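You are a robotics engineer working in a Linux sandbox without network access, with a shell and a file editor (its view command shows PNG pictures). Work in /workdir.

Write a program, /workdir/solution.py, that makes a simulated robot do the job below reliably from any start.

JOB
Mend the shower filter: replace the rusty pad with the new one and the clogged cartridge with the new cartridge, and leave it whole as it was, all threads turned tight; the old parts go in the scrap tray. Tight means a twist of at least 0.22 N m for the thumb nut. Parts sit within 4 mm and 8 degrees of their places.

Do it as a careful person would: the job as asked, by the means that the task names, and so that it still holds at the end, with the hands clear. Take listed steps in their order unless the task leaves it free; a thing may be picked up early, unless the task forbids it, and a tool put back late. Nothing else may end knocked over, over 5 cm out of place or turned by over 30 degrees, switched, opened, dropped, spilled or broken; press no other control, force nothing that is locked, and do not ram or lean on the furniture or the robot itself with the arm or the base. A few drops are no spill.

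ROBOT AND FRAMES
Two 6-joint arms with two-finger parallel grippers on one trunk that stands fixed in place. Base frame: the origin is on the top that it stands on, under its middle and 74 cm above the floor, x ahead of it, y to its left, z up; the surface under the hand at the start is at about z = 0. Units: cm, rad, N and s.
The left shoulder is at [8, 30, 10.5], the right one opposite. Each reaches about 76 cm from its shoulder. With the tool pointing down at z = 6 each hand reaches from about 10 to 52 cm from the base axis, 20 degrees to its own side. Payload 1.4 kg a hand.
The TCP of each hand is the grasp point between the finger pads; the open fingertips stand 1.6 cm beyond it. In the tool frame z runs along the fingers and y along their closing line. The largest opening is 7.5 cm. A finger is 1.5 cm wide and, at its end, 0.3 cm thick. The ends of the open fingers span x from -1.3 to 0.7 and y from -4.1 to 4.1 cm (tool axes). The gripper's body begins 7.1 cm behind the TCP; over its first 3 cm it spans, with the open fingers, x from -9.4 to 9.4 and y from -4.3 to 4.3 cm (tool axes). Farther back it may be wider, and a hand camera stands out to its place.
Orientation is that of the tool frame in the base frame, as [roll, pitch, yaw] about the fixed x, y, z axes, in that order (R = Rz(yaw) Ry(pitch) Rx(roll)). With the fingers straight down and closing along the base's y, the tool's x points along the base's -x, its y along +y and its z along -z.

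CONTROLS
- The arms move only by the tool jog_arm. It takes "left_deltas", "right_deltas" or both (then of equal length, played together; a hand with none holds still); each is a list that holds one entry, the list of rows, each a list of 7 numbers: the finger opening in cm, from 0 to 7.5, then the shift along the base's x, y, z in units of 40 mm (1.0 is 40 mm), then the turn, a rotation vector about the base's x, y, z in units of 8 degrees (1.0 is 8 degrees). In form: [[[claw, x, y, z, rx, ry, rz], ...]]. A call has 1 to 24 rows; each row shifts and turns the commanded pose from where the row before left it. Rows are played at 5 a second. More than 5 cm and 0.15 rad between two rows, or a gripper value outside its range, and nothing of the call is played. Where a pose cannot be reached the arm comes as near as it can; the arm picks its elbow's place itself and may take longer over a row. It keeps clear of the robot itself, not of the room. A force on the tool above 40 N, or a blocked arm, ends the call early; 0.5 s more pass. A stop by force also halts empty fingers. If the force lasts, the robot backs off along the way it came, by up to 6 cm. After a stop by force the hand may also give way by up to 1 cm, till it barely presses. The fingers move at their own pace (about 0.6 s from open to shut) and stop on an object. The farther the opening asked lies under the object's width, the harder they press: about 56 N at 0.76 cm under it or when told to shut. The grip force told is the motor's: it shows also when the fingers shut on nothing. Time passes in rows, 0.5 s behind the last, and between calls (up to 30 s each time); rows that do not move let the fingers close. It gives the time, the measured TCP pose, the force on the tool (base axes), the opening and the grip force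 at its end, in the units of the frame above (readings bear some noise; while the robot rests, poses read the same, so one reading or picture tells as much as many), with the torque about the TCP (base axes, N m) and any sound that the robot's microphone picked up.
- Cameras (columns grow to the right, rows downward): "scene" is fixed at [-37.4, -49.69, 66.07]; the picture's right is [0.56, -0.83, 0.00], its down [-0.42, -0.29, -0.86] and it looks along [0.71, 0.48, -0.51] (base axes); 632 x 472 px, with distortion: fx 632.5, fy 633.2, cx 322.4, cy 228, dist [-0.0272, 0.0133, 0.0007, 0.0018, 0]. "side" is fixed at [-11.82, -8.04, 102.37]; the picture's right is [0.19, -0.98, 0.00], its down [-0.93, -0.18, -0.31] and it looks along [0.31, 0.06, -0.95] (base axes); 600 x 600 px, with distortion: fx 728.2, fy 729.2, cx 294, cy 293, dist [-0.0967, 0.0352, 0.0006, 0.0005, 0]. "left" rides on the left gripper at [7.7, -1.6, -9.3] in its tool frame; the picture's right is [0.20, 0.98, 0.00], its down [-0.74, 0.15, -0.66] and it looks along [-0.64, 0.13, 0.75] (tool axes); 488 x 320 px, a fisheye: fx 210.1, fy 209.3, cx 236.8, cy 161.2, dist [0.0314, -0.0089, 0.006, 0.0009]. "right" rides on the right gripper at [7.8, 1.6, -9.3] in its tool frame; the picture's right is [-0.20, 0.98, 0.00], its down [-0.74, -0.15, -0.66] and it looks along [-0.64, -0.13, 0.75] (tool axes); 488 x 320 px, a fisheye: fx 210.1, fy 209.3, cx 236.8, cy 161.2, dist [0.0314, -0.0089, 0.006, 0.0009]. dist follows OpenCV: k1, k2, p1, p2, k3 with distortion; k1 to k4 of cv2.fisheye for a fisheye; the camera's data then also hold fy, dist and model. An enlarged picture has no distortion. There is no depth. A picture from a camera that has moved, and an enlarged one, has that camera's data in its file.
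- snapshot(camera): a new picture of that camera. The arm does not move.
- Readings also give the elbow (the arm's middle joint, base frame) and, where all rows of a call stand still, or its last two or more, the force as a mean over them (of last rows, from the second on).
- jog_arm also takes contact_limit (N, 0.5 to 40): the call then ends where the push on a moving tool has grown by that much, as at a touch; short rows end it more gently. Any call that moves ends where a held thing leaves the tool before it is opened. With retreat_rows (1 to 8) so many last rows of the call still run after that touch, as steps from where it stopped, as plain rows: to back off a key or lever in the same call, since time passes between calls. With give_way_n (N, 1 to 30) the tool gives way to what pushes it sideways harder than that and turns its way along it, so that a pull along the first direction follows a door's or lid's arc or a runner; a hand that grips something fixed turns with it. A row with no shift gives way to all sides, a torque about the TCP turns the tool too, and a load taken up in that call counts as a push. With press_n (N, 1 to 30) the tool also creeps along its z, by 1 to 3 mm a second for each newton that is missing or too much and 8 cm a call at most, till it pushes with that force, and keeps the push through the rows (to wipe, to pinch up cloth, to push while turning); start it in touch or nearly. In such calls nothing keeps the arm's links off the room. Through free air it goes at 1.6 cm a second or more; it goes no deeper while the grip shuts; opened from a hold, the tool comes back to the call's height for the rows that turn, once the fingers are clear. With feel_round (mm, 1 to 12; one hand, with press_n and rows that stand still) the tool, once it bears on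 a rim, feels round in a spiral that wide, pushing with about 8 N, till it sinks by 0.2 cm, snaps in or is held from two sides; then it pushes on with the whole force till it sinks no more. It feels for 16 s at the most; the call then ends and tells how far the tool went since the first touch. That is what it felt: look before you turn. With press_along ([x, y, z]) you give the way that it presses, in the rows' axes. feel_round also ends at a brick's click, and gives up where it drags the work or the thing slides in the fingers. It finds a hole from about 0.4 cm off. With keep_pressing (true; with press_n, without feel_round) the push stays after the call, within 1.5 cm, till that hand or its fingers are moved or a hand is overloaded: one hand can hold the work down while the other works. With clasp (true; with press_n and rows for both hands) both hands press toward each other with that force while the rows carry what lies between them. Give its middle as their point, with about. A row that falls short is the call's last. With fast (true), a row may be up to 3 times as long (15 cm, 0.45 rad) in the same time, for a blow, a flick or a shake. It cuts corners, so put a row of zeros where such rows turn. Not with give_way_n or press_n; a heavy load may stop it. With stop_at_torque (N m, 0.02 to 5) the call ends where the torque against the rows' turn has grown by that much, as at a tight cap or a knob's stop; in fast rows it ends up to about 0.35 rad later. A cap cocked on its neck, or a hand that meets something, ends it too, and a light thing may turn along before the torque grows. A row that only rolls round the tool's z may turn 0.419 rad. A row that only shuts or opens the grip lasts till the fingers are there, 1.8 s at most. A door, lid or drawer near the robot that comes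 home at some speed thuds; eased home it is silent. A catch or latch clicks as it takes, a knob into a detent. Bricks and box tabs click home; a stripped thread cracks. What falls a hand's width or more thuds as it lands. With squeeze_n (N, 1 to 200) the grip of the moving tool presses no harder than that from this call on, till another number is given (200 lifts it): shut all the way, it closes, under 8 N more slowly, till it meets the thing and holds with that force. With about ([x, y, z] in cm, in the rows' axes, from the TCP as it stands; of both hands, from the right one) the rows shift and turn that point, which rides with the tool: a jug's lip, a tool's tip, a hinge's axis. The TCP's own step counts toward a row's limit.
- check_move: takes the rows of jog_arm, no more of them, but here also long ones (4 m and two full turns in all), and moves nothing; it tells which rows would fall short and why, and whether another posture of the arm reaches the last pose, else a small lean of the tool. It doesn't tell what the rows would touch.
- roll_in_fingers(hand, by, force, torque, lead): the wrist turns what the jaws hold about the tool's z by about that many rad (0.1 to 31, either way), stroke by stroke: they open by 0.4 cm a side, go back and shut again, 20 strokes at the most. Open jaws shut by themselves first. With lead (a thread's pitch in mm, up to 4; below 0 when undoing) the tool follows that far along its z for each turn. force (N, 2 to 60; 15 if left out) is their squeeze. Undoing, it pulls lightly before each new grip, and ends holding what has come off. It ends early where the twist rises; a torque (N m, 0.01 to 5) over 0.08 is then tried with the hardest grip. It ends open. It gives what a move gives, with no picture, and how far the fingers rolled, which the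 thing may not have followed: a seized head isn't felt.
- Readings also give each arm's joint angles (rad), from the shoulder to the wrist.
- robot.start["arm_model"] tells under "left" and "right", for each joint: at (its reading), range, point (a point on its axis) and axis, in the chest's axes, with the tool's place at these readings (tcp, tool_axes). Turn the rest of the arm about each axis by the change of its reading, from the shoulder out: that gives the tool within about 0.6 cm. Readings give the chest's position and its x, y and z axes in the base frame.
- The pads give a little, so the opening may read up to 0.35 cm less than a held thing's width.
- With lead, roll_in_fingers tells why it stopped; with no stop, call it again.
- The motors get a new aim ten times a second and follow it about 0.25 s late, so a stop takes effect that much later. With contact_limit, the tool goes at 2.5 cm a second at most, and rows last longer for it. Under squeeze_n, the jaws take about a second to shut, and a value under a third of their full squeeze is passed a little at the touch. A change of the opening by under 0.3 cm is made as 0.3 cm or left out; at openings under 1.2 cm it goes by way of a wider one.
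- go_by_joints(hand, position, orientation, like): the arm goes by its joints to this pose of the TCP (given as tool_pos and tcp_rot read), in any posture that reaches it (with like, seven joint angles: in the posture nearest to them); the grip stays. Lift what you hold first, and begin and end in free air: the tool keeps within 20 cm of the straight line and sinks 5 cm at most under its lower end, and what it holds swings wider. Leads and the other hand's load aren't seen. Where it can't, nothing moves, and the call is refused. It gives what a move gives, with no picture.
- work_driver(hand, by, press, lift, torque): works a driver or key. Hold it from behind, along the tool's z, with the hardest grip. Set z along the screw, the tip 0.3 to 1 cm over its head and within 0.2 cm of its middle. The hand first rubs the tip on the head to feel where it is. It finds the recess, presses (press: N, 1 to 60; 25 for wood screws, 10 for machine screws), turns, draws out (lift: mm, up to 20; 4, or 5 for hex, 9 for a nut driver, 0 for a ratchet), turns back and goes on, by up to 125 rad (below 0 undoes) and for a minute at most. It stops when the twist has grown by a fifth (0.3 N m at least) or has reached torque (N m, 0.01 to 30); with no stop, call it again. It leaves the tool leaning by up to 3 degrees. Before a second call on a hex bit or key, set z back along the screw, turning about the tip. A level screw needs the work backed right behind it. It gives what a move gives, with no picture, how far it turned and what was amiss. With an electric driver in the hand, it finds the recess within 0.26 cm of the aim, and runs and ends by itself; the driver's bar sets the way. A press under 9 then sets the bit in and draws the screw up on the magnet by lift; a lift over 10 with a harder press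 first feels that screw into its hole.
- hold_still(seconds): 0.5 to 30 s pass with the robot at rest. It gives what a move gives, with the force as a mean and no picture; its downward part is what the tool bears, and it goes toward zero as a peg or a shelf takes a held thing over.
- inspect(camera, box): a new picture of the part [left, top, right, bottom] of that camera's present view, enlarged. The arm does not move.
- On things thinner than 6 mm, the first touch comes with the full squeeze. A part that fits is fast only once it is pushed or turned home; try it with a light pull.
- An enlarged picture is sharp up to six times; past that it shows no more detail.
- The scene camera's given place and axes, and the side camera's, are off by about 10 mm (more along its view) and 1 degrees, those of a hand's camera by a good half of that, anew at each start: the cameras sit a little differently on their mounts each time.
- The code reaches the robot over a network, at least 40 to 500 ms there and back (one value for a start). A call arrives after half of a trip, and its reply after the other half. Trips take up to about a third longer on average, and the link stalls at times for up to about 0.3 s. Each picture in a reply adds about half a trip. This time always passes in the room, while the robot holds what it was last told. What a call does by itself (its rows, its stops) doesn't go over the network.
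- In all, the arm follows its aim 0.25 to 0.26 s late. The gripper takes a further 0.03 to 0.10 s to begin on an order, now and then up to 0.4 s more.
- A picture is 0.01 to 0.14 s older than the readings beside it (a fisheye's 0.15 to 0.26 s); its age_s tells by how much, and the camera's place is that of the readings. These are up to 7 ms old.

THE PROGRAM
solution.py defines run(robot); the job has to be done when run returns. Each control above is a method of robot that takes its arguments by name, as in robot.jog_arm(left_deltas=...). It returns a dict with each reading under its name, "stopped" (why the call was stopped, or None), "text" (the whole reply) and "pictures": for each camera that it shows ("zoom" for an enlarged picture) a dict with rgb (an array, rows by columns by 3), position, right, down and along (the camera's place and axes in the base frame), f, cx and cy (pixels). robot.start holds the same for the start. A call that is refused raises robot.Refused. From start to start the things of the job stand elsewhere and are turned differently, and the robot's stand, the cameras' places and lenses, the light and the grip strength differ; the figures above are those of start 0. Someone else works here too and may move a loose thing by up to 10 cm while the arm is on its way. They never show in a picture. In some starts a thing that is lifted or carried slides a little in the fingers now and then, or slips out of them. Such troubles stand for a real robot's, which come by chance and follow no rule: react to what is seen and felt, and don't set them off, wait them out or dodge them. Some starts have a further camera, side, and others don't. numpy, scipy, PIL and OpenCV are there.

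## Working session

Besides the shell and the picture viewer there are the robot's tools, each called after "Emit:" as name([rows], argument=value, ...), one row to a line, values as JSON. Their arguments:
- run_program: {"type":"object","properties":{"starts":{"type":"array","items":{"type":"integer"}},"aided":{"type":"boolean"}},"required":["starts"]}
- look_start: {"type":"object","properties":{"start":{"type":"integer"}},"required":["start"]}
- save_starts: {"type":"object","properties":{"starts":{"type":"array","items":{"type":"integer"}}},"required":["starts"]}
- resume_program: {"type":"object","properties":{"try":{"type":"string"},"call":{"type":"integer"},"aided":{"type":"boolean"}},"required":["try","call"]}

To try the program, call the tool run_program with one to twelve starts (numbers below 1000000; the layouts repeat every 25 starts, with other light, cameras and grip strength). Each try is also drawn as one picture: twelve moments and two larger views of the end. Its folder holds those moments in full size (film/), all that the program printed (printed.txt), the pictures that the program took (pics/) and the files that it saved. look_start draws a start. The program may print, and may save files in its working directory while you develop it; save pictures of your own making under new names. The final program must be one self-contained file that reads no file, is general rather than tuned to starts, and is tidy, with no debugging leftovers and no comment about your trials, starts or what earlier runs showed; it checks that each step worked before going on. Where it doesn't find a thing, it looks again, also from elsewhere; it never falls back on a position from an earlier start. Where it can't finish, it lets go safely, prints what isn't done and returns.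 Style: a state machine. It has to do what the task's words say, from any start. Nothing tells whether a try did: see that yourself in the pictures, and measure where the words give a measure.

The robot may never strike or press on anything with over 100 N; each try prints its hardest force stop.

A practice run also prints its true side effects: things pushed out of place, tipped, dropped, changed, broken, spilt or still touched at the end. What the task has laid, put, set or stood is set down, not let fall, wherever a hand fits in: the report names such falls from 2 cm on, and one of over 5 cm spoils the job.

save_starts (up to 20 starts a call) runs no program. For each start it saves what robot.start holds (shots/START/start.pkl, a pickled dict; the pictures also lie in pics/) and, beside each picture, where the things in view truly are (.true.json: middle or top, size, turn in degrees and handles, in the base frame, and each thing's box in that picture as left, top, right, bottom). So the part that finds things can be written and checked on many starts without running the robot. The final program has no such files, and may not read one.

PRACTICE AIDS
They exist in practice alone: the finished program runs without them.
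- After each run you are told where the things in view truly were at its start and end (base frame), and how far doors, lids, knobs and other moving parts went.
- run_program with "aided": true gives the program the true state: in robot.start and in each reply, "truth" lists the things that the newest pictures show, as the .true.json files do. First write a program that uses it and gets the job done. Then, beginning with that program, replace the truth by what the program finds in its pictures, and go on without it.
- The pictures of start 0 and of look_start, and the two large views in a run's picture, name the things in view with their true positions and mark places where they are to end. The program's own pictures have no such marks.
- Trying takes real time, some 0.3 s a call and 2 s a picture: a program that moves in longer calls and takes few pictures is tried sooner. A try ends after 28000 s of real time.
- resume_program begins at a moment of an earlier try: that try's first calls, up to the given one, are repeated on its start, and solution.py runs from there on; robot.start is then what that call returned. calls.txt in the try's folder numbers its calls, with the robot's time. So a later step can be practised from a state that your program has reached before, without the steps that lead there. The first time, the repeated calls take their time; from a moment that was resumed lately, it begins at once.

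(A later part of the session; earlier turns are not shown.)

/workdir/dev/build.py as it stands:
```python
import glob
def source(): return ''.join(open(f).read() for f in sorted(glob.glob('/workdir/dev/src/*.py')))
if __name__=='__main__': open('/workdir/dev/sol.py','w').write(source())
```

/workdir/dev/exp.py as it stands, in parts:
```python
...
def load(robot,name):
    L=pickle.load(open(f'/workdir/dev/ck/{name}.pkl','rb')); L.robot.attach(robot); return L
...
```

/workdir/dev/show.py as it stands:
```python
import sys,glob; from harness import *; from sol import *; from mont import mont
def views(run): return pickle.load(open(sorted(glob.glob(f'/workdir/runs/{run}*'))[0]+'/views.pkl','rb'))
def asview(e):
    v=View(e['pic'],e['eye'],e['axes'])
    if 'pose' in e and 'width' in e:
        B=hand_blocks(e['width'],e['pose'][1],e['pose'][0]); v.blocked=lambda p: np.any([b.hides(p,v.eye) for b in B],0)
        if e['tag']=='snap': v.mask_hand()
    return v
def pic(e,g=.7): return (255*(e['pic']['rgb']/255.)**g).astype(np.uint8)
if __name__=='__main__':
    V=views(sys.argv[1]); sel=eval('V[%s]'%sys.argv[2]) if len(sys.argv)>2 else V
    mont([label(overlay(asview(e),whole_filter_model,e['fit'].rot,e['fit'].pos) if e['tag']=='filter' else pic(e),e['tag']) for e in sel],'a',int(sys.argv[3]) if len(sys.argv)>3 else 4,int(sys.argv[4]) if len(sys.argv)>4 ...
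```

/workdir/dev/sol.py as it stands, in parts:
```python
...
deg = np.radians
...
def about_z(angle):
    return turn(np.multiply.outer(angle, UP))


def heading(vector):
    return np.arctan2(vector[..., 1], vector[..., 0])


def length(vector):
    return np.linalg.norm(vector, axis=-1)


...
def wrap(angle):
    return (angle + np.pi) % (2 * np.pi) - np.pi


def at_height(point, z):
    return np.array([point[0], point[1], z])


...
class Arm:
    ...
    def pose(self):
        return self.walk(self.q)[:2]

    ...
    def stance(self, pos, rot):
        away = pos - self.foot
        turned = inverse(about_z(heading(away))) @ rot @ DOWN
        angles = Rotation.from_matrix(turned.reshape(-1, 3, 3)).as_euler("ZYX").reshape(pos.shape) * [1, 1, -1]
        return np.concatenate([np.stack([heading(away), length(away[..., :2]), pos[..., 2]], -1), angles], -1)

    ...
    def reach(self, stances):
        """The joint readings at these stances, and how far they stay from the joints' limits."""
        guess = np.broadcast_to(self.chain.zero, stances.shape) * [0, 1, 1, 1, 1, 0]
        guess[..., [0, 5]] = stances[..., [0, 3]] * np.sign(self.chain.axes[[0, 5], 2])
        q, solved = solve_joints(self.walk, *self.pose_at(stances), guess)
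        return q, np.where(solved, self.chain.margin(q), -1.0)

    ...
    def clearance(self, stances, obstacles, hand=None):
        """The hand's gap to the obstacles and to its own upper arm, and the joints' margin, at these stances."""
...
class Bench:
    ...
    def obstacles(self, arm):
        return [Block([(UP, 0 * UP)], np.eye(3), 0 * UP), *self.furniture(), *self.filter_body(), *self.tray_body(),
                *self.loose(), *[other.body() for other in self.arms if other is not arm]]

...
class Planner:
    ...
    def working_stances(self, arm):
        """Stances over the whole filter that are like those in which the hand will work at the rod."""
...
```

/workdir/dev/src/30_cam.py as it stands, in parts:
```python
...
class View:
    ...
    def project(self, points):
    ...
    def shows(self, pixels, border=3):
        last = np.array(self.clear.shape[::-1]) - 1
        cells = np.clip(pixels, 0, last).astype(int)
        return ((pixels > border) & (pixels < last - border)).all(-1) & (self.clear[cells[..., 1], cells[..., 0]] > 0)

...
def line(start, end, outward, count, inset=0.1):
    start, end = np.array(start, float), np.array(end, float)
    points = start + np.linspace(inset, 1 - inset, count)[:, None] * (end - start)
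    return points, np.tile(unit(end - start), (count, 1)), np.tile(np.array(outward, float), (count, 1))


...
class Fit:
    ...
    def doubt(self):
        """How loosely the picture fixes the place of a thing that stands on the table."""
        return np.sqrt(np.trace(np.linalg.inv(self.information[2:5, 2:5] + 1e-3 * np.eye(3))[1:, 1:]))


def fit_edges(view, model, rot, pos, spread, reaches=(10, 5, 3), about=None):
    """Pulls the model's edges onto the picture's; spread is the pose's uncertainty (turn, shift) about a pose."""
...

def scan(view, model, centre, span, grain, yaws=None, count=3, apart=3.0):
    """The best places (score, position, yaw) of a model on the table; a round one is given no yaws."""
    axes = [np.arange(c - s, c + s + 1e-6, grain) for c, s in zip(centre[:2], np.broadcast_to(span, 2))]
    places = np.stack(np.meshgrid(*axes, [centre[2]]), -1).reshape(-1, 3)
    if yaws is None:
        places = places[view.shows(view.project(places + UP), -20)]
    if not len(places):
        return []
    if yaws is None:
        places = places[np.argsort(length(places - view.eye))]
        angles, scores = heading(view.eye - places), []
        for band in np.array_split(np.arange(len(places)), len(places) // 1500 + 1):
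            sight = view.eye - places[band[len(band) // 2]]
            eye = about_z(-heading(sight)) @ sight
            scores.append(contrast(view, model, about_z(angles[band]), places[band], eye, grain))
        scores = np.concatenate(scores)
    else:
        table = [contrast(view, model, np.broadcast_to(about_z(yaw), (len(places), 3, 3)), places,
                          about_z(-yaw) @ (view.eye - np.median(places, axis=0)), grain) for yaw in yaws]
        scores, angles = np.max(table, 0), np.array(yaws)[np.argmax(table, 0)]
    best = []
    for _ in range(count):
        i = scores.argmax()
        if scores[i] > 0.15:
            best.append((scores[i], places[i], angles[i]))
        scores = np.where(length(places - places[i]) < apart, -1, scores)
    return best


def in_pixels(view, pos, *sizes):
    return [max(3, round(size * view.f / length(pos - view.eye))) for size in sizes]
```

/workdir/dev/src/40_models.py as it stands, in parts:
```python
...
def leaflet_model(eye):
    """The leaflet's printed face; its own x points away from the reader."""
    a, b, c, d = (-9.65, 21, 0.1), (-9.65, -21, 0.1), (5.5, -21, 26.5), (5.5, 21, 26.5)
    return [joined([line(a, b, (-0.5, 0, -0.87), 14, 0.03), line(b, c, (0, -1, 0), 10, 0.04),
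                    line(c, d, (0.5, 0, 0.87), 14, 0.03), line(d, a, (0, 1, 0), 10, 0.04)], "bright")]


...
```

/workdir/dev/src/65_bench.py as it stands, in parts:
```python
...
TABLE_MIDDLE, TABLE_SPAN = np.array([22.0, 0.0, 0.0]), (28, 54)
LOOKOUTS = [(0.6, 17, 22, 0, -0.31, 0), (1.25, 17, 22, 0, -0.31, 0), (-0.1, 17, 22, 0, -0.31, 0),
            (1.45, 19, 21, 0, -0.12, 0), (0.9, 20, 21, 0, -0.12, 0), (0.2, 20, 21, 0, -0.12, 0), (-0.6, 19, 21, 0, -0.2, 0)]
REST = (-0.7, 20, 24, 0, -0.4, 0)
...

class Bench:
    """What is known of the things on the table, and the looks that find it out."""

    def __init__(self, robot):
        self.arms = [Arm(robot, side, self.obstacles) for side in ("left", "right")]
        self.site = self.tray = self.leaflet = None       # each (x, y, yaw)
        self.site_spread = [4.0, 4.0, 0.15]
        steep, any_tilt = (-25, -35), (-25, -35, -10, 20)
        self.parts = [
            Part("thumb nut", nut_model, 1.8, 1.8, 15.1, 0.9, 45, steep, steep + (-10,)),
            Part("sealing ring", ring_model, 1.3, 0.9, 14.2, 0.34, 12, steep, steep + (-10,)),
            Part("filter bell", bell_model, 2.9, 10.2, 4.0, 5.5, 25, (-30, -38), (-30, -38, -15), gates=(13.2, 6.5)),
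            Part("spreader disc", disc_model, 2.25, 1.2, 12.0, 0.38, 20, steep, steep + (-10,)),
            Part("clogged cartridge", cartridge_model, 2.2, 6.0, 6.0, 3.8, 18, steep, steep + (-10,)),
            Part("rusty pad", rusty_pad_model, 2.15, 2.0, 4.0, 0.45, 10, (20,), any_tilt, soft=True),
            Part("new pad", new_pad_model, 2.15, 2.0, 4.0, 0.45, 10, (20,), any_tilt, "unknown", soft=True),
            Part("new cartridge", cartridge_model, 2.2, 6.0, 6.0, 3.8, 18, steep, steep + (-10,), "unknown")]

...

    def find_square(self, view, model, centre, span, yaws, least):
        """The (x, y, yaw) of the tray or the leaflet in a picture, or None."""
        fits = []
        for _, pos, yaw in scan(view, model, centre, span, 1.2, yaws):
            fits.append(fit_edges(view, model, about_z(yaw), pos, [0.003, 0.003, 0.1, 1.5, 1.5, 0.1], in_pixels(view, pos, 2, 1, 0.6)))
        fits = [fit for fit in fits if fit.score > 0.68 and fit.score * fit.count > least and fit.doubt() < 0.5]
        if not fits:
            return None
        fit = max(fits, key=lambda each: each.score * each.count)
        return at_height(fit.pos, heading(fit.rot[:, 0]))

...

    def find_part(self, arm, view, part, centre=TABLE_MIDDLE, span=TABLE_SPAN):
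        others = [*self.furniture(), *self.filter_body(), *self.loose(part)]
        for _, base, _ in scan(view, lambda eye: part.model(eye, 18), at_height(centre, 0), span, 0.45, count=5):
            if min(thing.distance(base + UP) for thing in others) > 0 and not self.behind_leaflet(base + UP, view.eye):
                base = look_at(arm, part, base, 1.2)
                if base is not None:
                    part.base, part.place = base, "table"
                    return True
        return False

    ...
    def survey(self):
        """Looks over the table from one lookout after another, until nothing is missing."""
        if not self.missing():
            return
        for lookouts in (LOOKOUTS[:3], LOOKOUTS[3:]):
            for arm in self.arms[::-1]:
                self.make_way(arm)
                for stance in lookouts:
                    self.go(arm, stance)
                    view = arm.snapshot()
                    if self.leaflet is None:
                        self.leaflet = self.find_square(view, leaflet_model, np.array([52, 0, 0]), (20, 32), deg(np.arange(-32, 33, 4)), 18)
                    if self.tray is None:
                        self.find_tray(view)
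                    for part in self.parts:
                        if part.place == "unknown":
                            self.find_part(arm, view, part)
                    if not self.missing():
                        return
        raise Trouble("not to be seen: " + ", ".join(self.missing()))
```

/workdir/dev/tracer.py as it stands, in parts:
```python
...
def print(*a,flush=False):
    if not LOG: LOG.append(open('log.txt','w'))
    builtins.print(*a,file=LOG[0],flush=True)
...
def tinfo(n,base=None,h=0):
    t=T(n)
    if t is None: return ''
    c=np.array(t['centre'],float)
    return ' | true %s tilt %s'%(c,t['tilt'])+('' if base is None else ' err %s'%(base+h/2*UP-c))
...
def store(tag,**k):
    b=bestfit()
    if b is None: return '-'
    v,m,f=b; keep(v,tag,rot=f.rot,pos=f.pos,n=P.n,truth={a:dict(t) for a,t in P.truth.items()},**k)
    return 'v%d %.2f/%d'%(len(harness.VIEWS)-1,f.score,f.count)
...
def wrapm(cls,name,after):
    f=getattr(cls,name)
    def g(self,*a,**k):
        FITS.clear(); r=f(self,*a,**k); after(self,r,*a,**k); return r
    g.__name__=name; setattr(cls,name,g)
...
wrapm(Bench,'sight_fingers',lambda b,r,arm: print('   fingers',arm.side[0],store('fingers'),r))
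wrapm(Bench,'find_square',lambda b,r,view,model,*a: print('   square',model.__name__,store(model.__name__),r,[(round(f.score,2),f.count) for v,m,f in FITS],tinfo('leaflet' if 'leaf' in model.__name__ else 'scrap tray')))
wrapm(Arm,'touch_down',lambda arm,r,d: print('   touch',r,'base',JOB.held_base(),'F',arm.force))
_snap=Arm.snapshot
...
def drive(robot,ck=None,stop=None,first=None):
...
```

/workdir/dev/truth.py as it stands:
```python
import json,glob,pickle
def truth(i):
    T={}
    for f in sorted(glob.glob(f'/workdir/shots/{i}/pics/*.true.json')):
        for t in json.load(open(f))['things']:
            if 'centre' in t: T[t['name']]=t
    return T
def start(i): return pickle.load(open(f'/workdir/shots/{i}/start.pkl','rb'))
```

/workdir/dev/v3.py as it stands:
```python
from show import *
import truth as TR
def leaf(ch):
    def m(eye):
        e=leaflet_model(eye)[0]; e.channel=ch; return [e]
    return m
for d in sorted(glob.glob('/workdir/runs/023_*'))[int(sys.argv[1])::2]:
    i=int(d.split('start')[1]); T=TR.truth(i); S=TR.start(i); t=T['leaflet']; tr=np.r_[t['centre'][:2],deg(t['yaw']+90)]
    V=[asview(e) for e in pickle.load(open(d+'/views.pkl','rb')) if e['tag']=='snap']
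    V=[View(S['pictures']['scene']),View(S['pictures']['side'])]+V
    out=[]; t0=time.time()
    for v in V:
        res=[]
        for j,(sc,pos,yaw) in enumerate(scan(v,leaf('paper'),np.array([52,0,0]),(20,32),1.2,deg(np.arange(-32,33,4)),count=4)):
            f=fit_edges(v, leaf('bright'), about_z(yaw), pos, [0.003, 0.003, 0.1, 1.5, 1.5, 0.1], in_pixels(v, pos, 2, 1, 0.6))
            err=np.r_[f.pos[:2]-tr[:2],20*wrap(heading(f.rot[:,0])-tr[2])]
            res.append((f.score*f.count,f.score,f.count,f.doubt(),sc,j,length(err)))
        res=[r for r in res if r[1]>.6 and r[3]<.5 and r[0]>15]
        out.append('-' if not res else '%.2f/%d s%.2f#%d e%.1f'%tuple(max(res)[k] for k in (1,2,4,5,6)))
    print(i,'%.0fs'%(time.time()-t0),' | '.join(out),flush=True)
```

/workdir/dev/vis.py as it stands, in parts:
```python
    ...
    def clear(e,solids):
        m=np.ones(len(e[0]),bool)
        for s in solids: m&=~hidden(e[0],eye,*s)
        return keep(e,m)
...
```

```bash
cd /workdir/dev && sed -i "s/f=fit_edges(v, leaf('bright')/f=fit_edges(v, leaf('paper')/" v3.py && (python3 v3.py 0 > /tmp/a0 & python3 v3.py 1 > /tmp/a1; wait; cat /tmp/a0 /tmp/a1 | cut -d'|' -f3-5,9-11)
cat > v4.py <<'E'
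from show import *
import truth as TR
for d in sorted(glob.glob('/workdir/runs/023_*'))[int(sys.argv[1])::2]:
    i=int(d.split('start')[1]); T=TR.truth(i); S=TR.start(i)
    V=[asview(e) for e in pickle.load(open(d+'/views.pkl','rb')) if e['tag']=='snap']
    t0=time.time()
    t=T['scrap tray']; tr=np.r_[t['centre'][:2],deg(t['yaw'])]; out=[]
    for v in V:
        res=[]
        for j,(sc,pos,yaw) in enumerate(scan(v,tray_model,TABLE_MIDDLE,TABLE_SPAN,1.2,deg(np.arange(-45,45,9)))):
            f=fit_edges(v, tray_model, about_z(yaw), pos, [0.003, 0.003, 0.1, 1.5, 1.5, 0.1], in_pixels(v, pos, 2, 1, 0.6))
            err=np.r_[f.pos[:2]-tr[:2],7*wrap(4*(heading(f.rot[:,0])-tr[2]))/4]
            res.append((f.score*f.count,f.score,f.count,f.doubt(),sc,j,length(err)))
        res=[r for r in res if r[1]>.6 and r[3]<.5 and r[0]>15]
        out.append('-' if not res else '%.2f/%d s%.2f e%.1f'%tuple(max(res)[k] for k in (1,2,4,6)))
    print(i,'tray %.0fs'%(time.time()-t0),'|'.join(out),flush=True)
    for n,model in (('new pad',new_pad_model),('new cartridge',cartridge_model)):
        c=np.array(T[n]['centre'])*[1,1,0]; out=[]
        for v in V:
            r=scan(v,lambda eye: model(eye,18),TABLE_MIDDLE,TABLE_SPAN,.45,count=5)
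            k=[j for j,(sc,pos,_) in enumerate(r) if length(pos-c)<2.5]
            vis=v.shows(v.project(c+UP))
            out.append(('#%d/%.2f/%.1f'%(k[0],r[k[0]][0],length(r[k[0]][1]-c)) if k else 'X' if vis else '-')+':%d'%len(r))
        print(i,n,c[:2],' '.join(out),flush=True)
E
python3 v4.py 0 > /tmp/a0 & python3 v4.py 1 > /tmp/a1; wait; cat /tmp/a0 /tmp/a1
```

```text
 - | 0.80/25 s0.29#0 e2.0 | - | 0.89/19 s0.27#1 e1.8 | - | 1.00/26 s0.35#0 e2.7 
 0.97/32 s0.46#0 e2.3 | 1.00/18 s0.28#0 e0.5 | 1.00/30 s0.46#0 e0.5 | - | 1.00/28 s0.40#0 e0.7 | 0.77/26 s0.35#3 e9.8 
 0.65/31 s0.40#0 e1.5 | 1.00/24 s0.31#0 e0.6 | 0.95/37 s0.56#0 e0.4 | - | 0.77/31 s0.42#0 e1.5 | 0.85/33 s0.40#0 e1.0 
 - | 1.00/31 s0.45#0 e0.4 | 0.66/29 s0.29#1 e11.7 | - | 1.00/36 s0.48#0 e0.6 | 0.84/38 s0.50#0 e1.4 
 0.61/36 s0.31#2 e2.8 | 1.00/21 s0.32#0 e1.2 | 0.93/30 s0.34#2 e1.1 | - | 1.00/40 s0.63#0 e1.6 | - 
 - | 1.00/18 s0.27#0 e1.8 | 1.00/23 s0.33#1 e2.0 | - | 1.00/25 s0.33#1 e2.2 | 0.94/32 s0.47#0 e2.2 
 0.82/33 s0.38#0 e2.7 | 1.00/25 s0.35#0 e0.7 | 0.88/24 s0.29#2 e14.2 | - | 1.00/34 s0.44#0 e0.3 | 0.91/34 s0.41#0 e0.6 
 - | 0.93/29 s0.31#1 e0.4 | 0.94/35 s0.51#0 e0.8 | - | 0.83/30 s0.42#0 e2.6 | 0.69/35 s0.45#0 e1.7 
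 - | - | 1.00/24 s0.37#0 e1.9 | - | 0.82/39 s0.44#0 e1.4 | - 
 - | 0.86/36 s0.49#0 e1.4 | 0.88/26 s0.33#1 e1.2 | - | - | - 
 - | - | 1.00/27 s0.28#2 e0.8 | - | - | - 
 - | 1.00/16 s0.23#0 e1.2 | 0.97/31 s0.45#0 e1.1 | - | - | 0.88/26 s0.34#0 e0.7 
1 tray 5s -|1.00/32 s0.87 e1.8|1.00/30 s0.72 e1.7|-|1.00/26 s0.53 e1.6|1.00/24 s0.66 e1.8|-|1.00/32 s0.90 e1.7|1.00/32 s0.92 e2.2|1.00/18 s0.41 e1.1|1.00/32 s0.90 e1.7|1.00/21 s0.61 e1.4|-
1 new pad [ 38.8 -12.2] X:5 X:5 X:5 #0/0.77/1.5:5 X:5 #0/0.75/1.5:5 -:5 #0/0.79/1.1:5 #0/0.44/1.5:5 -:5 #0/0.82/1.1:5 #0/0.86/0.8:5 -:5
1 new cartridge [ 35.5 -29.9] X:5 #0/0.76/0.7:5 -:5 #0/0.76/0.7:5 #0/0.77/0.3:5 #0/0.77/0.7:5 #0/0.73/0.7:3 X:5 #1/0.30/0.3:5 -:5 -:5 -:5 -:0
12 tray 5s -|0.88/32 s0.69 e0.6|-|-|-|-|-|1.00/17 s0.50 e0.2|-|-|-|1.00/20 s0.50 e0.3|1.00/20 s0.57 e0.4
12 new pad [11.8 15.7] -:5 #0/0.84/0.5:5 -:5 -:5 #0/0.85/0.2:5 -:5 -:5 -:5 #0/0.46/0.4:5 -:5 -:5 -:5 -:5
12 new cartridge [22.3 -9.9] #0/0.75/1.3:5 #0/0.73/0.6:5 #0/0.73/0.4:5 #0/0.27/0.5:3 #0/0.72/0.6:5 #0/0.55/0.5:5 -:1 #0/0.77/0.6:5 #0/0.69/0.6:5 -:5 #0/0.56/0.4:5 -:5 -:5
17 tray 5s 0.67/27 s0.68 e4.0|-|-|-|-|-|-|1.00/23 s0.50 e0.3|-|1.00/32 s0.81 e0.3|-|-|1.00/28 s0.72 e0.2|1.00/29 s0.56 e0.5
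17 new pad [20.4 -2.1] #0/0.71/2.1:5 #0/0.89/0.7:5 #0/0.88/0.4:5 -:5 #0/0.90/0.3:5 #0/0.90/1.0:5 -:5 #0/0.67/0.8:5 #0/0.84/0.3:5 -:5 #0/0.84/0.8:5 #0/0.84/0.3:5 -:5 -:5
17 new cartridge [12.8 -5.8] X:5 #0/0.73/0.6:5 #0/0.74/0.4:5 -:5 #0/0.73/0.6:5 -:5 -:1 #0/0.78/0.5:5 #0/0.66/0.4:5 -:5 #0/0.59/0.9:5 #0/0.77/0.5:5 -:5 -:5
20 tray 5s 0.75/32 s0.90 e1.1|0.88/32 s0.62 e0.5|0.81/31 s0.68 e0.6|-|0.95/20 s0.45 e0.3|-|-|1.00/32 s0.90 e0.4|1.00/31 s0.74 e0.8|1.00/23 s0.67 e0.8|1.00/31 s0.70 e0.4|1.00/24 s0.71 e0.5|-
20 new pad [ 27.8 -19.2] #0/0.81/1.1:5 #0/0.87/0.2:5 #0/0.85/0.5:5 #0/0.86/0.6:5 #0/0.84/0.4:5 #0/0.87/0.6:5 -:5 #0/0.78/0.5:5 X:5 -:5 -:5 -:5 -:4
20 new cartridge [ 21.7 -29. ] X:5 #0/0.61/0.3:5 -:5 #0/0.35/0.3:5 -:5 #1/0.26/0.7:5 -:2 #0/0.39/0.7:5 #0/0.71/1.2:5 -:5 #1/0.36/0.7:5 -:5 -:5
23 tray 5s -|-|-|-|-|-|-|-|-|1.00/24 s0.51 e1.2|-|-|1.00/16 s0.44 e1.5|1.00/22 s0.42 e1.1
23 new pad [ 28.3 -19.1] X:5 #0/0.88/0.7:5 #0/0.89/0.3:5 #0/0.87/0.7:5 #0/0.87/0.4:5 #0/0.89/0.7:5 -:5 #0/0.81/0.3:5 #0/0.77/0.7:5 -:5 #0/0.78/1.2:5 -:5 -:5 -:5
23 new cartridge [ 35.9 -11.7] X:5 #0/0.74/1.0:5 #0/0.78/0.5:5 #0/0.74/1.4:4 #0/0.66/0.5:5 #0/0.74/0.9:5 -:0 #0/0.64/0.5:5 #0/0.59/0.9:5 -:5 #0/0.73/0.9:5 #0/0.73/1.0:5 #0/0.65/0.5:5 -:5
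6 tray 5s -|-|0.84/32 s0.85 e1.2|-|-|0.70/23 s0.38 e1.4|-|1.00/24 s0.77 e1.1|1.00/30 s0.86 e1.3|-|0.92/26 s0.65 e1.0|1.00/18 s0.53 e1.0|-
6 new pad [33.2 -8.4] X:5 #0/0.83/1.1:5 #0/0.86/0.6:5 #0/0.86/0.6:5 #0/0.86/1.1:5 #0/0.87/1.1:5 -:5 #0/0.82/0.6:5 #0/0.84/0.6:5 -:5 #0/0.85/0.8:5 #0/0.86/0.6:5 -:0
6 new cartridge [ 33.6 -33.7] X:5 #0/0.74/1.3:5 -:5 #0/0.76/1.4:5 #0/0.74/1.3:5 #0/0.75/1.7:5 #0/0.73/1.4:3 X:5 #0/0.68/1.4:5 -:5 -:5 -:5 -:0
10 tray 5s 1.00/19 s0.53 e1.8|0.78/32 s0.78 e1.4|-|-|0.94/18 s0.50 e1.4|-|-|1.00/16 s0.41 e0.5|-|-|0.95/19 s0.38 e0.4|0.62/26 s0.23 e37.0|1.00/16 s0.37 e1.2|1.00/16 s0.46 e1.4
10 new pad [ 27.4 -35.9] X:5 #0/0.88/0.6:5 -:5 #0/0.89/1.1:5 #2/0.46/0.7:5 #0/0.90/1.1:5 #0/0.89/1.5:5 X:5 #0/0.70/1.1:5 -:5 -:5 -:5 -:5 -:4
10 new cartridge [ 21.4 -18.3] X:5 #0/0.75/1.0:5 #0/0.77/0.4:5 -:5 #0/0.75/0.4:5 #1/0.34/0.4:5 -:5 #2/0.29/0.9:5 #0/0.67/0.9:5 -:5 #0/0.60/0.9:5 -:5 -:5 -:5
13 tray 5s 0.75/28 s0.69 e0.7|-|-|-|-|-|-|1.00/28 s0.67 e0.3|0.62/32 s0.31 e23.1|1.00/32 s0.81 e0.2|-|-|1.00/26 s0.53 e0.3|1.00/22 s0.54 e0.1
13 new pad [ 12.4 -15.5] #0/0.81/1.5:5 -:5 #0/0.70/0.5:5 -:5 -:5 -:5 -:5 #0/0.82/0.2:5 #0/0.44/0.6:5 -:5 #0/0.81/0.3:5 #0/0.83/0.2:5 -:5 -:5
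13 new cartridge [26.6  2.2] #1/0.38/1.2:5 #0/0.74/0.4:5 #0/0.73/0.3:5 -:5 #0/0.58/0.3:5 #0/0.77/0.9:5 -:2 #0/0.48/0.6:5 X:5 -:5 #0/0.44/0.5:5 #2/0.29/0.9:5 #0/0.75/0.6:5 -:5
2 tray 5s -|1.00/32 s0.85 e0.8|-|-|-|-|-|1.00/16 s0.45 e1.0|-|1.00/21 s0.62 e0.9|-|1.00/19 s0.50 e0.9|1.00/18 s0.42 e1.0
2 new pad [36.  -1.6] X:5 #0/0.84/0.8:5 #0/0.84/1.2:5 #0/0.86/0.7:5 #0/0.85/1.2:5 #0/0.85/0.8:5 -:5 #1/0.41/0.8:5 #0/0.83/1.4:5 X:5 #0/0.86/1.2:5 X:5 -:5
2 new cartridge [23.3 -2. ] #0/0.73/2.2:5 #0/0.75/0.9:5 #0/0.77/1.3:5 -:0 #0/0.71/1.3:5 #0/0.62/1.3:3 -:1 #0/0.75/1.1:5 #0/0.73/1.1:5 -:5 #0/0.68/1.3:5 #0/0.38/1.8:5 -:5
22 tray 5s 1.00/21 s0.62 e0.6|1.00/32 s0.89 e0.2|1.00/32 s0.87 e0.5|-|1.00/16 s0.44 e0.4|-|-|1.00/21 s0.63 e0.3|1.00/24 s0.68 e0.4|-|0.95/20 s0.60 e0.3|-|-
22 new pad [ 35.8 -29.5] X:5 #0/0.88/1.3:5 #0/0.65/1.3:5 #0/0.87/1.9:5 #0/0.88/1.3:5 #0/0.88/1.3:5 #0/0.87/1.8:5 X:5 X:5 -:5 -:5 X:5 -:5
22 new cartridge [ 27.4 -45.5] #0/0.70/2.2:5 #0/0.28/1.5:5 -:5 #0/0.75/1.9:5 -:5 #0/0.79/1.9:5 #0/0.76/1.9:5 X:5 #0/0.66/1.9:5 -:5 -:5 -:5 -:0
29 tray 5s -|-|0.72/32 s0.76 e1.0|-|-|-|-|1.00/32 s0.83 e1.1|1.00/16 s0.45 e1.2|1.00/31 s0.85 e1.3|1.00/31 s0.85 e0.8|0.94/18 s0.48 e3.9|1.00/28 s0.77 e1.6|1.00/20 s0.61 e1.6
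29 new pad [28.2 -0.9] #0/0.85/1.6:5 #0/0.84/1.4:5 #0/0.84/1.0:5 #0/0.66/1.4:5 #0/0.86/0.9:5 #0/0.88/1.4:5 -:5 #0/0.85/0.9:5 #0/0.85/1.0:5 -:5 #0/0.85/1.0:5 #0/0.85/0.9:5 #0/0.87/1.3:5 -:5
29 new cartridge [ 33.3 -19.7] #0/0.68/2.4:5 #0/0.73/1.1:5 #0/0.76/1.1:5 #0/0.71/1.6:2 #0/0.75/1.1:4 #0/0.70/1.6:5 #0/0.35/1.6:2 #0/0.72/1.3:5 #0/0.67/1.1:5 -:5 #0/0.70/1.1:5 -:5 #0/0.34/1.6:5 -:5
9 tray 5s 0.93/30 s0.75 e1.8|-|-|-|-|-|-|1.00/24 s0.56 e1.3|-|1.00/32 s0.59 e1.5|0.74/23 s0.27 e27.8|1.00/32 s0.77 e1.6|1.00/29 s0.54 e1.7
9 new pad [ 35.1 -27.5] X:5 #0/0.86/1.1:5 #0/0.87/1.2:5 #0/0.85/1.5:5 #0/0.86/1.1:5 #0/0.87/1.5:5 #0/0.87/1.5:5 #0/0.80/1.4:5 #0/0.76/1.1:5 -:5 -:5 #0/0.47/2.1:5 -:5
9 new cartridge [ 24.1 -13.2] X:5 #0/0.70/1.3:5 #0/0.78/1.3:5 #0/0.43/1.3:5 #0/0.72/1.3:5 #0/0.67/1.3:5 -:1 #0/0.80/1.4:5 #0/0.78/1.3:5 -:5 -:5 -:5 -:5
```

```bash
cd /workdir/dev && python3 - <<'E'
p='src/40_models.py'; s=open(p).read()
s=s.replace("""line(d, a, (0, 1, 0), 10, 0.04)], "bright")]""","""line(d, a, (0, 1, 0), 10, 0.04)], "paper")]""")
open(p,'w').write(s)
p='src/30_cam.py'; s=open(p).read()
s=s.replace("def scan(view, model, centre, span, grain, yaws=None, count=3, apart=3.0):","def scan(view, model, centre, span, grain, yaws=None, least=0.15, count=4, apart=3.0):")
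s=s.replace("if scores[i] > 0.15:","if scores[i] > least:")
open(p,'w').write(s)
p='src/65_bench.py'; s=open(p).read()
s=s.replace("""            (1.45, 19, 21, 0, -0.12, 0), (0.9, 20, 21, 0, -0.12, 0), (0.2, 20, 21, 0, -0.12, 0), (-0.6, 19, 21, 0, -0.2, 0)]""",
"""            (-0.6, 19, 21, 0, -0.2, 0), (0.2, 20, 21, 0, -0.12, 0), (0.9, 20, 21, 0, -0.12, 0)]""")
a=s.index("    def find_square("); b=s.index("    def find_part(")
s=s[:a]+'''    def find_leaflet(self, view):
        """Takes the pose on which enough of its edges agree, in this picture and those before."""
        fit = find_square(view, leaflet_model, LEAFLET_MIDDLE, LEAFLET_SPAN, deg(np.arange(-32, 33, 4)), 0.2)
        if fit is not None:
            self.leaflet_fits.append(fit)
            poses = np.array([table_pose(each) for each in self.leaflet_fits])
            weights = np.array([each.score ** 2 * each.count for each in self.leaflet_fits])
            weights = weights * (length((poses[:, None] - poses) * [1, 1, 25]) < 4)
            weights = weights[weights.sum(1).argmax()]
            if weights.sum() > 32:
                self.leaflet = np.average(poses, 0, weights)

    def find_tray(self, view, centre=TABLE_MIDDLE, span=TABLE_SPAN):
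        fit = find_square(view, tray_model, centre, span, deg(np.arange(-45, 45, 9)), 0.4)
        if fit is not None:
            self.tray = table_pose(fit)
        return fit is not None

'''+s[b:]
s=s.replace("span, 0.45, count=5):","span, 0.45, least=0.42):")
s=s.replace("""                    if self.leaflet is None:
                        self.leaflet = self.find_square(view, leaflet_model, np.array([52, 0, 0]), (20, 32), deg(np.arange(-32, 33, 4)), 18)
""","""                    self.find_leaflet(view)
""")
s=s.replace('''class Bench:
''','''def find_square(view, model, centre, span, yaws, least):
    """The best fit of the tray or the leaflet to a picture, or None."""
    fits = [fit_edges(view, model, about_z(yaw), pos, [0.003, 0.003, 0.1, 1.5, 1.5, 0.1], in_pixels(view, pos, 2, 1, 0.6))
            for _, pos, yaw in scan(view, model, centre, span, 1.2, yaws, least)]
    fits = [fit for fit in fits if fit.score > 0.78 and fit.score * fit.count > 18 and fit.doubt() < 0.5]
    return max(fits, key=lambda fit: fit.score * fit.count, default=None)


def table_pose(fit):
    return at_height(fit.pos, heading(fit.rot[:, 0]))


class Bench:
''')
s=s.replace("""        self.site_spread = [4.0, 4.0, 0.15]
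""","""        self.site_spread, self.leaflet_fits = [4.0, 4.0, 0.15], []
""")
s=s.replace("""LOOKOUTS = [""","""LEAFLET_MIDDLE, LEAFLET_SPAN = np.array([52.0, 0.0, 0.0]), (20, 32)
LOOKOUTS = [""")
open(p,'w').write(s)
p='tracer.py'; s=open(p).read()
a=s.index("wrapm(Bench,'find_square'"); b=s.index("wrapm(Arm,'touch_down'")
s=s[:a]+'''_fs=sol.find_square
def find_square(view,model,*a):
    FITS.clear(); r=_fs(view,model,*a)
    if FITS: print('   square',model.__name__,store(model.__name__),None if r is None else table_pose(r),[(round(f.score,2),f.count) for v,m,f in FITS],tinfo('leaflet' if 'leaf' in model.__name__ else 'scrap tray'))
    return r
sol.find_square=find_square
'''+s[b:]
open(p,'w').write(s)
E
python3 build.py; cat > ../solution.py <<'E'
import sys; sys.path.insert(0,'/workdir/dev')
import tracer
def run(robot): tracer.drive(robot)
E
cp ../solution.py devsol.py
```

```text
(no output)
```

Emit:
run_program(starts=[0], aided=true)

```text
start 0: the program ran to its end; ended at 106 s after 64 calls; force stops 0; side effects: none; picture: runs/024_start0/film.png
truly, at the start (base frame, cm): new pad middle [16.3, -15.0, 1.0], turned -114.0 degrees; new cartridge middle [31.5, -27.7, 3.0], turned -142.0 degrees; spreader disc middle [23.5, -5.0, 12.6], turned -90.0 degrees; filter bell middle [23.5, -5.0, 9.1], turned -90.0 degrees; sealing ring middle [23.5, -5.0, 14.6], turned -90.0 degrees; thumb nut middle [23.5, -5.0, 16.0], turned -90.0 degrees; rusty pad middle [23.5, -5.0, 5.0], turned -90.0 degrees; clogged cartridge middle [23.5, -5.0, 9.0], turned -90.0 degrees; scrap tray top [26.6, 14.3, 0.4], turned -93.0 degrees; scrap tray middle [26.6, 14.3, 1.5], turned -93.0 degrees; leaflet middle [49.4, 1.1, 13.3], turned -93.0 degrees
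truly, at the end (base frame, cm): new pad middle [16.3, -15.0, 1.0], turned -114.0 degrees; new cartridge middle [31.5, -27.7, 3.0], turned -142.0 degrees; spreader disc middle [23.5, -5.0, 12.6], turned -90.0 degrees; filter bell middle [23.5, -5.0, 9.1], turned -90.0 degrees; sealing ring middle [23.5, -5.0, 14.6], turned -90.0 degrees; thumb nut middle [23.5, -5.0, 16.0], turned -90.0 degrees; rusty pad middle [23.5, -5.0, 5.0], turned -90.0 degrees; clogged cartridge middle [23.5, -5.0, 9.0], turned -90.0 degrees; scrap tray top [26.6, 14.3, 0.4], turned -93.0 degrees; scrap tray middle [26.6, 14.3, 1.5], turned -93.0 degrees; leaflet middle [49.4, 1.1, 13.3], turned -93.0 degrees
!! 64 refine: the right arm finds no free way
!! 64 Not done.
end: calls 64 t 105.7 real 108 cpu 14 setbacks 1
```

```bash
cd /workdir/runs/024_start0 && cat log.txt | cut -c1-220; ls
```

```text
[0 t0 real0 cpu0] calibrate
   fingers l v0 0.96/70 True
   fingers r v1 0.97/66 True
   snap l (-36,18,22,2,-20) v2
   sight l (-34,18,22,-0,-18) v3 0.90/133 True tip off mm [-0.46 -7.71 18.05] [0.98 0.79 1.  ]
   sight l (-70,20,21,33,-28) v4 0.86/57 False tip off mm [-0.72  2.48  3.96] [0.96 0.4   nan]
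   sight l (-39,16,22,-7,-26) v5 0.89/114 True tip off mm [-1.67 -5.47  2.06] [0.98 0.69 1.  ]
   sight l (-16,18,23,-32,-26) v6 0.91/137 True tip off mm [-2.65 -1.1  -3.19] [0.98 0.8  1.  ]
   sight l (-66,19,24,-27,-28) v7 0.91/99 True tip off mm [ 4.27 -3.85  6.48] [0.98 0.73 1.  ]
   sight r (38,18,20,-4,-20) v8 0.92/91 True tip off mm [ 7.83  4.35 15.4 ] [1.   0.71 1.  ]
   sight r (75,16,21,-29,-26) v9 0.90/134 True tip off mm [-1.28  8.4   4.66] [1.   0.75 1.  ]
   sight r (68,17,22,33,-23) v10 0.91/119 True tip off mm [ 0.98  0.24 -0.34] [1.   0.75 1.  ]
   site [22.38 -4.43 -0.  ]  | true [23.5 -5.   9.1] tilt 0
[22 t35 real35 cpu3] survey
   snap r (35,17,22,0,-18) v11
   square leaflet_model v12 0.33/36 None [(np.float64(0.33), 36)]  | true [49.4  1.1 13.3] tilt 0
   square tray_model v13 0.69/32 None [(np.float64(0.69), 32), (np.float64(0.41), 32), (np.float64(0.34), 32), (np.float64(0.65), 31)]  | true [26.6 14.3  1.5] tilt 0
   look r new pad v14 1.00/52 at [ 14.79 -14.74   0.11] moved [-0.36 -0.34  0.11]  | true [ 16.3 -15.    1. ] tilt 0 err [-1.51  0.26  0.11]
   look r new cartridge v15 0.87/94 at [ 29.95 -27.46  -0.11] moved [ 0.4  -0.01 -0.11]  | true [ 31.5 -27.7   3. ] tilt 0 err [-1.55  0.24 -0.11]
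   snap r (72,17,22,-0,-19) v16
   square leaflet_model v17 0.82/28 [48.8   1.79 -0.06] [(np.float64(0.28), 29), (np.float64(0.82), 28), (np.float64(0.23), 30), (np.float64(0.58), 26)]  | true [49.4  1.1 13.3] tilt 0
   square tray_model v18 0.66/32 None [(np.float64(0.28), 32), (np.float64(0.66), 32), (np.float64(0.44), 32), (np.float64(0.66), 32)]  | true [26.6 14.3  1.5] tilt 0
   snap r (-5,17,22,1,-17) v19
   square leaflet_model v20 0.29/42 None [(np.float64(0.29), 42), (np.float64(0.24), 41), (np.float64(0.14), 35), (np.float64(0.26), 23)]  | true [49.4  1.1 13.3] tilt 0
   snap l (-34,17,22,0,-19) v21
   square leaflet_model v22 1.00/18 None [(np.float64(1.0), 18), (np.float64(0.33), 39), (np.float64(0.56), 27), (np.float64(0.29), 38)]  | true [49.4  1.1 13.3] tilt 0
   square tray_model v23 1.00/32 [25.6  14.95 -0.06] [(np.float64(1.0), 32), (np.float64(0.81), 26), (np.float64(0.22), 32), (np.float64(0.3), 30)]  | true [26.6 14.3  1.5] tilt 0
   snap l (-72,17,22,1,-17) v24
   square leaflet_model v25 0.90/30 [48.86  0.85 -0.06] [(np.float64(0.9), 30), (np.float64(0.18), 44), (np.float64(0.68), 25), (np.float64(0.25), 44)]  | true [49.4  1.1 13.3] tilt 0
[35 t58 real58 cpu7] refine
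   sight l (-51,39,18,-60,-24) v26 0.89/75 True tip off mm [1.35 3.1  4.74] [0.82 1.   1.  ]
   sight l (-51,30,14,-3,-34) v27 0.98/64 True tip off mm [ 0.87 -0.38  0.38] [0.98 1.   1.  ]
   sight l (-74,33,21,7,-20) v28 0.84/116 True tip off mm [ 1.83 -3.35  4.11] [0.91 0.65 1.  ]
   sight l (-51,32,17,-4,-18) v29 0.91/96 True tip off mm [0.15 1.74 0.61] [1.   0.68 1.  ]
   sight l (-64,38,22,-30,-25) v30 0.96/115 True tip off mm [-0.65 -0.01 -0.05] [0.97 0.93 1.  ]
   sight l (-65,38,22,31,-25) v31 0.94/108 True tip off mm [-0.27 -0.    1.7 ] [1.   0.89 1.  ]
   sight l (-65,38,22,-0,-25) v32 0.95/110 True tip off mm [0.57 0.78 0.49] [1.   0.89 1.  ]
   sight r (15,16,20,34,-38) v33 0.89/132 True tip off mm [-0.68 -1.87 -1.57] [0.96 0.75 1.  ]
   sight r (32,31,18,66,-36) v34 0.82/98 True tip off mm [-1.28 -1.21  0.13] [0.76 0.73 1.  ]
   sight r (48,25,21,52,-17) v35 0.94/133 True tip off mm [ 0.18 -0.89  1.7 ] [1.   0.85 1.  ]
   sight r (22,16,22,20,-25) v36 0.89/122 True tip off mm [-0.08 -1.75 -1.33] [0.98 0.72 1.  ]
   sight r (58,30,21,-31,-24) v37 0.99/108 True tip off mm [-0.22 -0.01  1.79] [1.   0.98 1.  ]
   sight r (57,30,22,30,-25) v38 0.95/110 True tip off mm [-0.38 -0.03  0.15] [1.   0.91 1.  ]
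   sight r (57,30,22,0,-25) v39 0.97/107 True tip off mm [0.36 0.42 1.43] [1.   0.95 1.  ]
!! 64 refine: the right arm finds no free way
[64 t106 real108 cpu14] recover
[64 t106 real108 cpu14] give_up
!! 64 Not done.
end: calls 64 t 105.7 real 108 cpu 14 setbacks 1
calls.pkl
calls.txt
ck_0000_calibrate.pkl
ck_0022_survey.pkl
ck_0035_refine.pkl
ck_0064_give_up.pkl
ck_0064_recover.pkl
film
film.png
log.txt
pics
printed.txt
solution.py
views.pkl
```

```bash
cd /workdir/dev && cat > r1.py <<'E'
from show import *
J,name=pickle.load(open(glob.glob('/workdir/runs/024*/ck_0064_recover.pkl')[0],'rb'))
b=J.bench
for arm in b.arms:
  print(arm.side,arm.q,arm.stance(*arm.pose()))
  for s in J.planner.working_stances(arm):
    print(s[[1,2]],np.degrees(s[[0,3,4,5]]),arm.clearance(s[None],b.obstacles(arm)),arm.reach(s)[0])
print(arm.chain.low,arm.chain.high)
s0=arm.stance(*arm.pose()); s1=J.planner.working_stances(arm)[3]
for s in np.linspace(s0,s1,10):
    print(s[[1,2]],np.degrees(s[[0,3,4,5]]),[float('%.1f'%arm.clearance(s[None],[o])[0][0]) for o in b.obstacles(arm)],arm.reach(s))
E
python3 r1.py
```

```text
left [-0.72 -0.35  1.62  1.41  1.51 -0.05] [ 0.7  20.19 24.27 -0.01 -0.42  0.01]
right [ 1.01 -0.1   1.54  1.18  1.59 -0.02] [ 1.   29.76 21.83  0.   -0.44 -0.  ]
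[29.89 21.71] [ 57.88 -30.52 -25.     0.  ] (array([3.79]), array([0.25])) [ 1.08 -0.05  1.49  1.26  1.83  0.53]
[29.89 21.71] [ 56.85  30.52 -25.    -0.  ] (array([3.79]), array([0.25])) [ 0.95 -0.05  1.49  1.25  1.36 -0.56]
[29.82 21.71] [ 57.37  -0.   -25.    -0.  ] (array([3.79]), array([0.32])) [ 1.02 -0.09  1.53  1.18  1.59 -0.01]
[30.29 21.41] [  57.15 -119.79   20.     -0.  ] (array([3.42]), array([0.05])) [ 0.68 -0.02  1.57  1.45  1.25  1.75]
[30.29 21.41] [ 57.58 119.79  20.    -0.  ] (array([3.41]), array([0.05])) [ 1.35 -0.02  1.57  1.45  1.93 -1.8 ]
[-2.55 -1.5   0.07 -1.5   0.07 -2.02] [2.98 2.02 3.02 1.5  3.07 2.02]
[29.76 21.83] [ 57.21   0.28 -25.29  -0.04] [10.6, 10.6, 10.6, 10.6, 10.6, 10.6, 5.1, 3.9, 5.7, 6.1, 7.2, 8.4, 10.6, 10.6, 10.6, 10.6, 10.6] (array([ 1.01, -0.1 ,  1.54,  1.18,  1.59, -0.02]), array(0.32))
[29.82 21.78] [ 57.2  -13.06 -20.25  -0.04] [11.0, 9.5, 11.0, 11.0, 11.0, 11.0, 4.9, 3.7, 5.6, 6.0, 7.1, 8.3, 11.0, 11.0, 11.0, 11.0, 11.0] (array([ 1.03, -0.01,  1.43,  1.29,  1.68,  0.21]), array(0.21))
[29.88 21.74] [ 57.2  -26.4  -15.22  -0.03] [11.5, 7.2, 11.5, 11.5, 11.5, 11.5, 4.8, 3.6, 5.5, 5.9, 7.0, 8.2, 11.5, 11.5, 11.5, 11.5, 11.5] (array([1.01, 0.09, 1.32, 1.42, 1.71, 0.43]), array(0.08))
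[29.94 21.69] [ 57.19 -39.74 -10.19  -0.03] [12.6, 5.7, 12.6, 12.6, 12.6, 12.6, 4.8, 3.6, 5.4, 5.9, 7.0, 8.2, 12.6, 12.6, 12.6, 12.6, 12.6] (array([0.98, 0.16, 1.23, 1.53, 1.7 , 0.64]), array(-0.03))
[30.   21.64] [ 57.19 -53.08  -5.16  -0.02] [13.9, 5.5, 13.9, 13.9, 13.9, 13.9, 4.7, 3.5, 5.4, 5.8, 6.9, 8.1, 13.9, 13.9, 13.9, 13.9, 13.9] (array([0.94, 0.22, 1.17, 1.62, 1.66, 0.83]), array(-0.12))
[30.06 21.6 ] [ 57.18 -66.42  -0.13  -0.02] [14.1, 6.4, 14.1, 14.1, 14.1, 14.1, 4.7, 3.5, 5.4, 5.8, 6.9, 8.1, 14.0, 14.1, 14.1, 14.1, 14.1] (array([0.89, 0.24, 1.16, 1.67, 1.59, 1.01]), array(-0.17))
[30.12 21.55] [ 57.17 -79.76   4.9   -0.01] [14.1, 8.0, 14.1, 14.1, 14.1, 14.1, 4.7, 3.5, 5.3, 5.7, 6.8, 8.0, 14.0, 14.1, 14.1, 14.1, 14.1] (array([0.83, 0.23, 1.2 , 1.67, 1.51, 1.19]), array(-0.17))
[30.18 21.5 ] [ 57.17 -93.11   9.94  -0.01] [15.1, 10.1, 15.1, 15.1, 15.1, 15.1, 4.7, 3.4, 5.3, 5.7, 6.8, 7.9, 13.9, 15.1, 15.1, 15.1, 15.1] (array([0.77, 0.17, 1.29, 1.64, 1.42, 1.36]), array(-0.14))
[30.24 21.45] [  57.16 -106.45   14.97   -0.  ] [15.3, 12.1, 15.3, 15.3, 15.3, 15.3, 4.7, 3.4, 5.2, 5.6, 6.7, 7.9, 13.8, 15.3, 15.3, 15.3, 15.3] (array([0.72, 0.09, 1.42, 1.56, 1.33, 1.54]), array(-0.06))
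[30.29 21.41] [  57.15 -119.79   20.     -0.  ] [15.0, 13.7, 15.0, 15.0, 15.0, 15.0, 4.7, 3.4, 5.2, 5.6, 6.7, 7.8, 13.8, 15.0, 15.0, 15.0, 15.0] (array([ 0.68, -0.02,  1.57,  1.45,  1.25,  1.75]), array(0.05))
```

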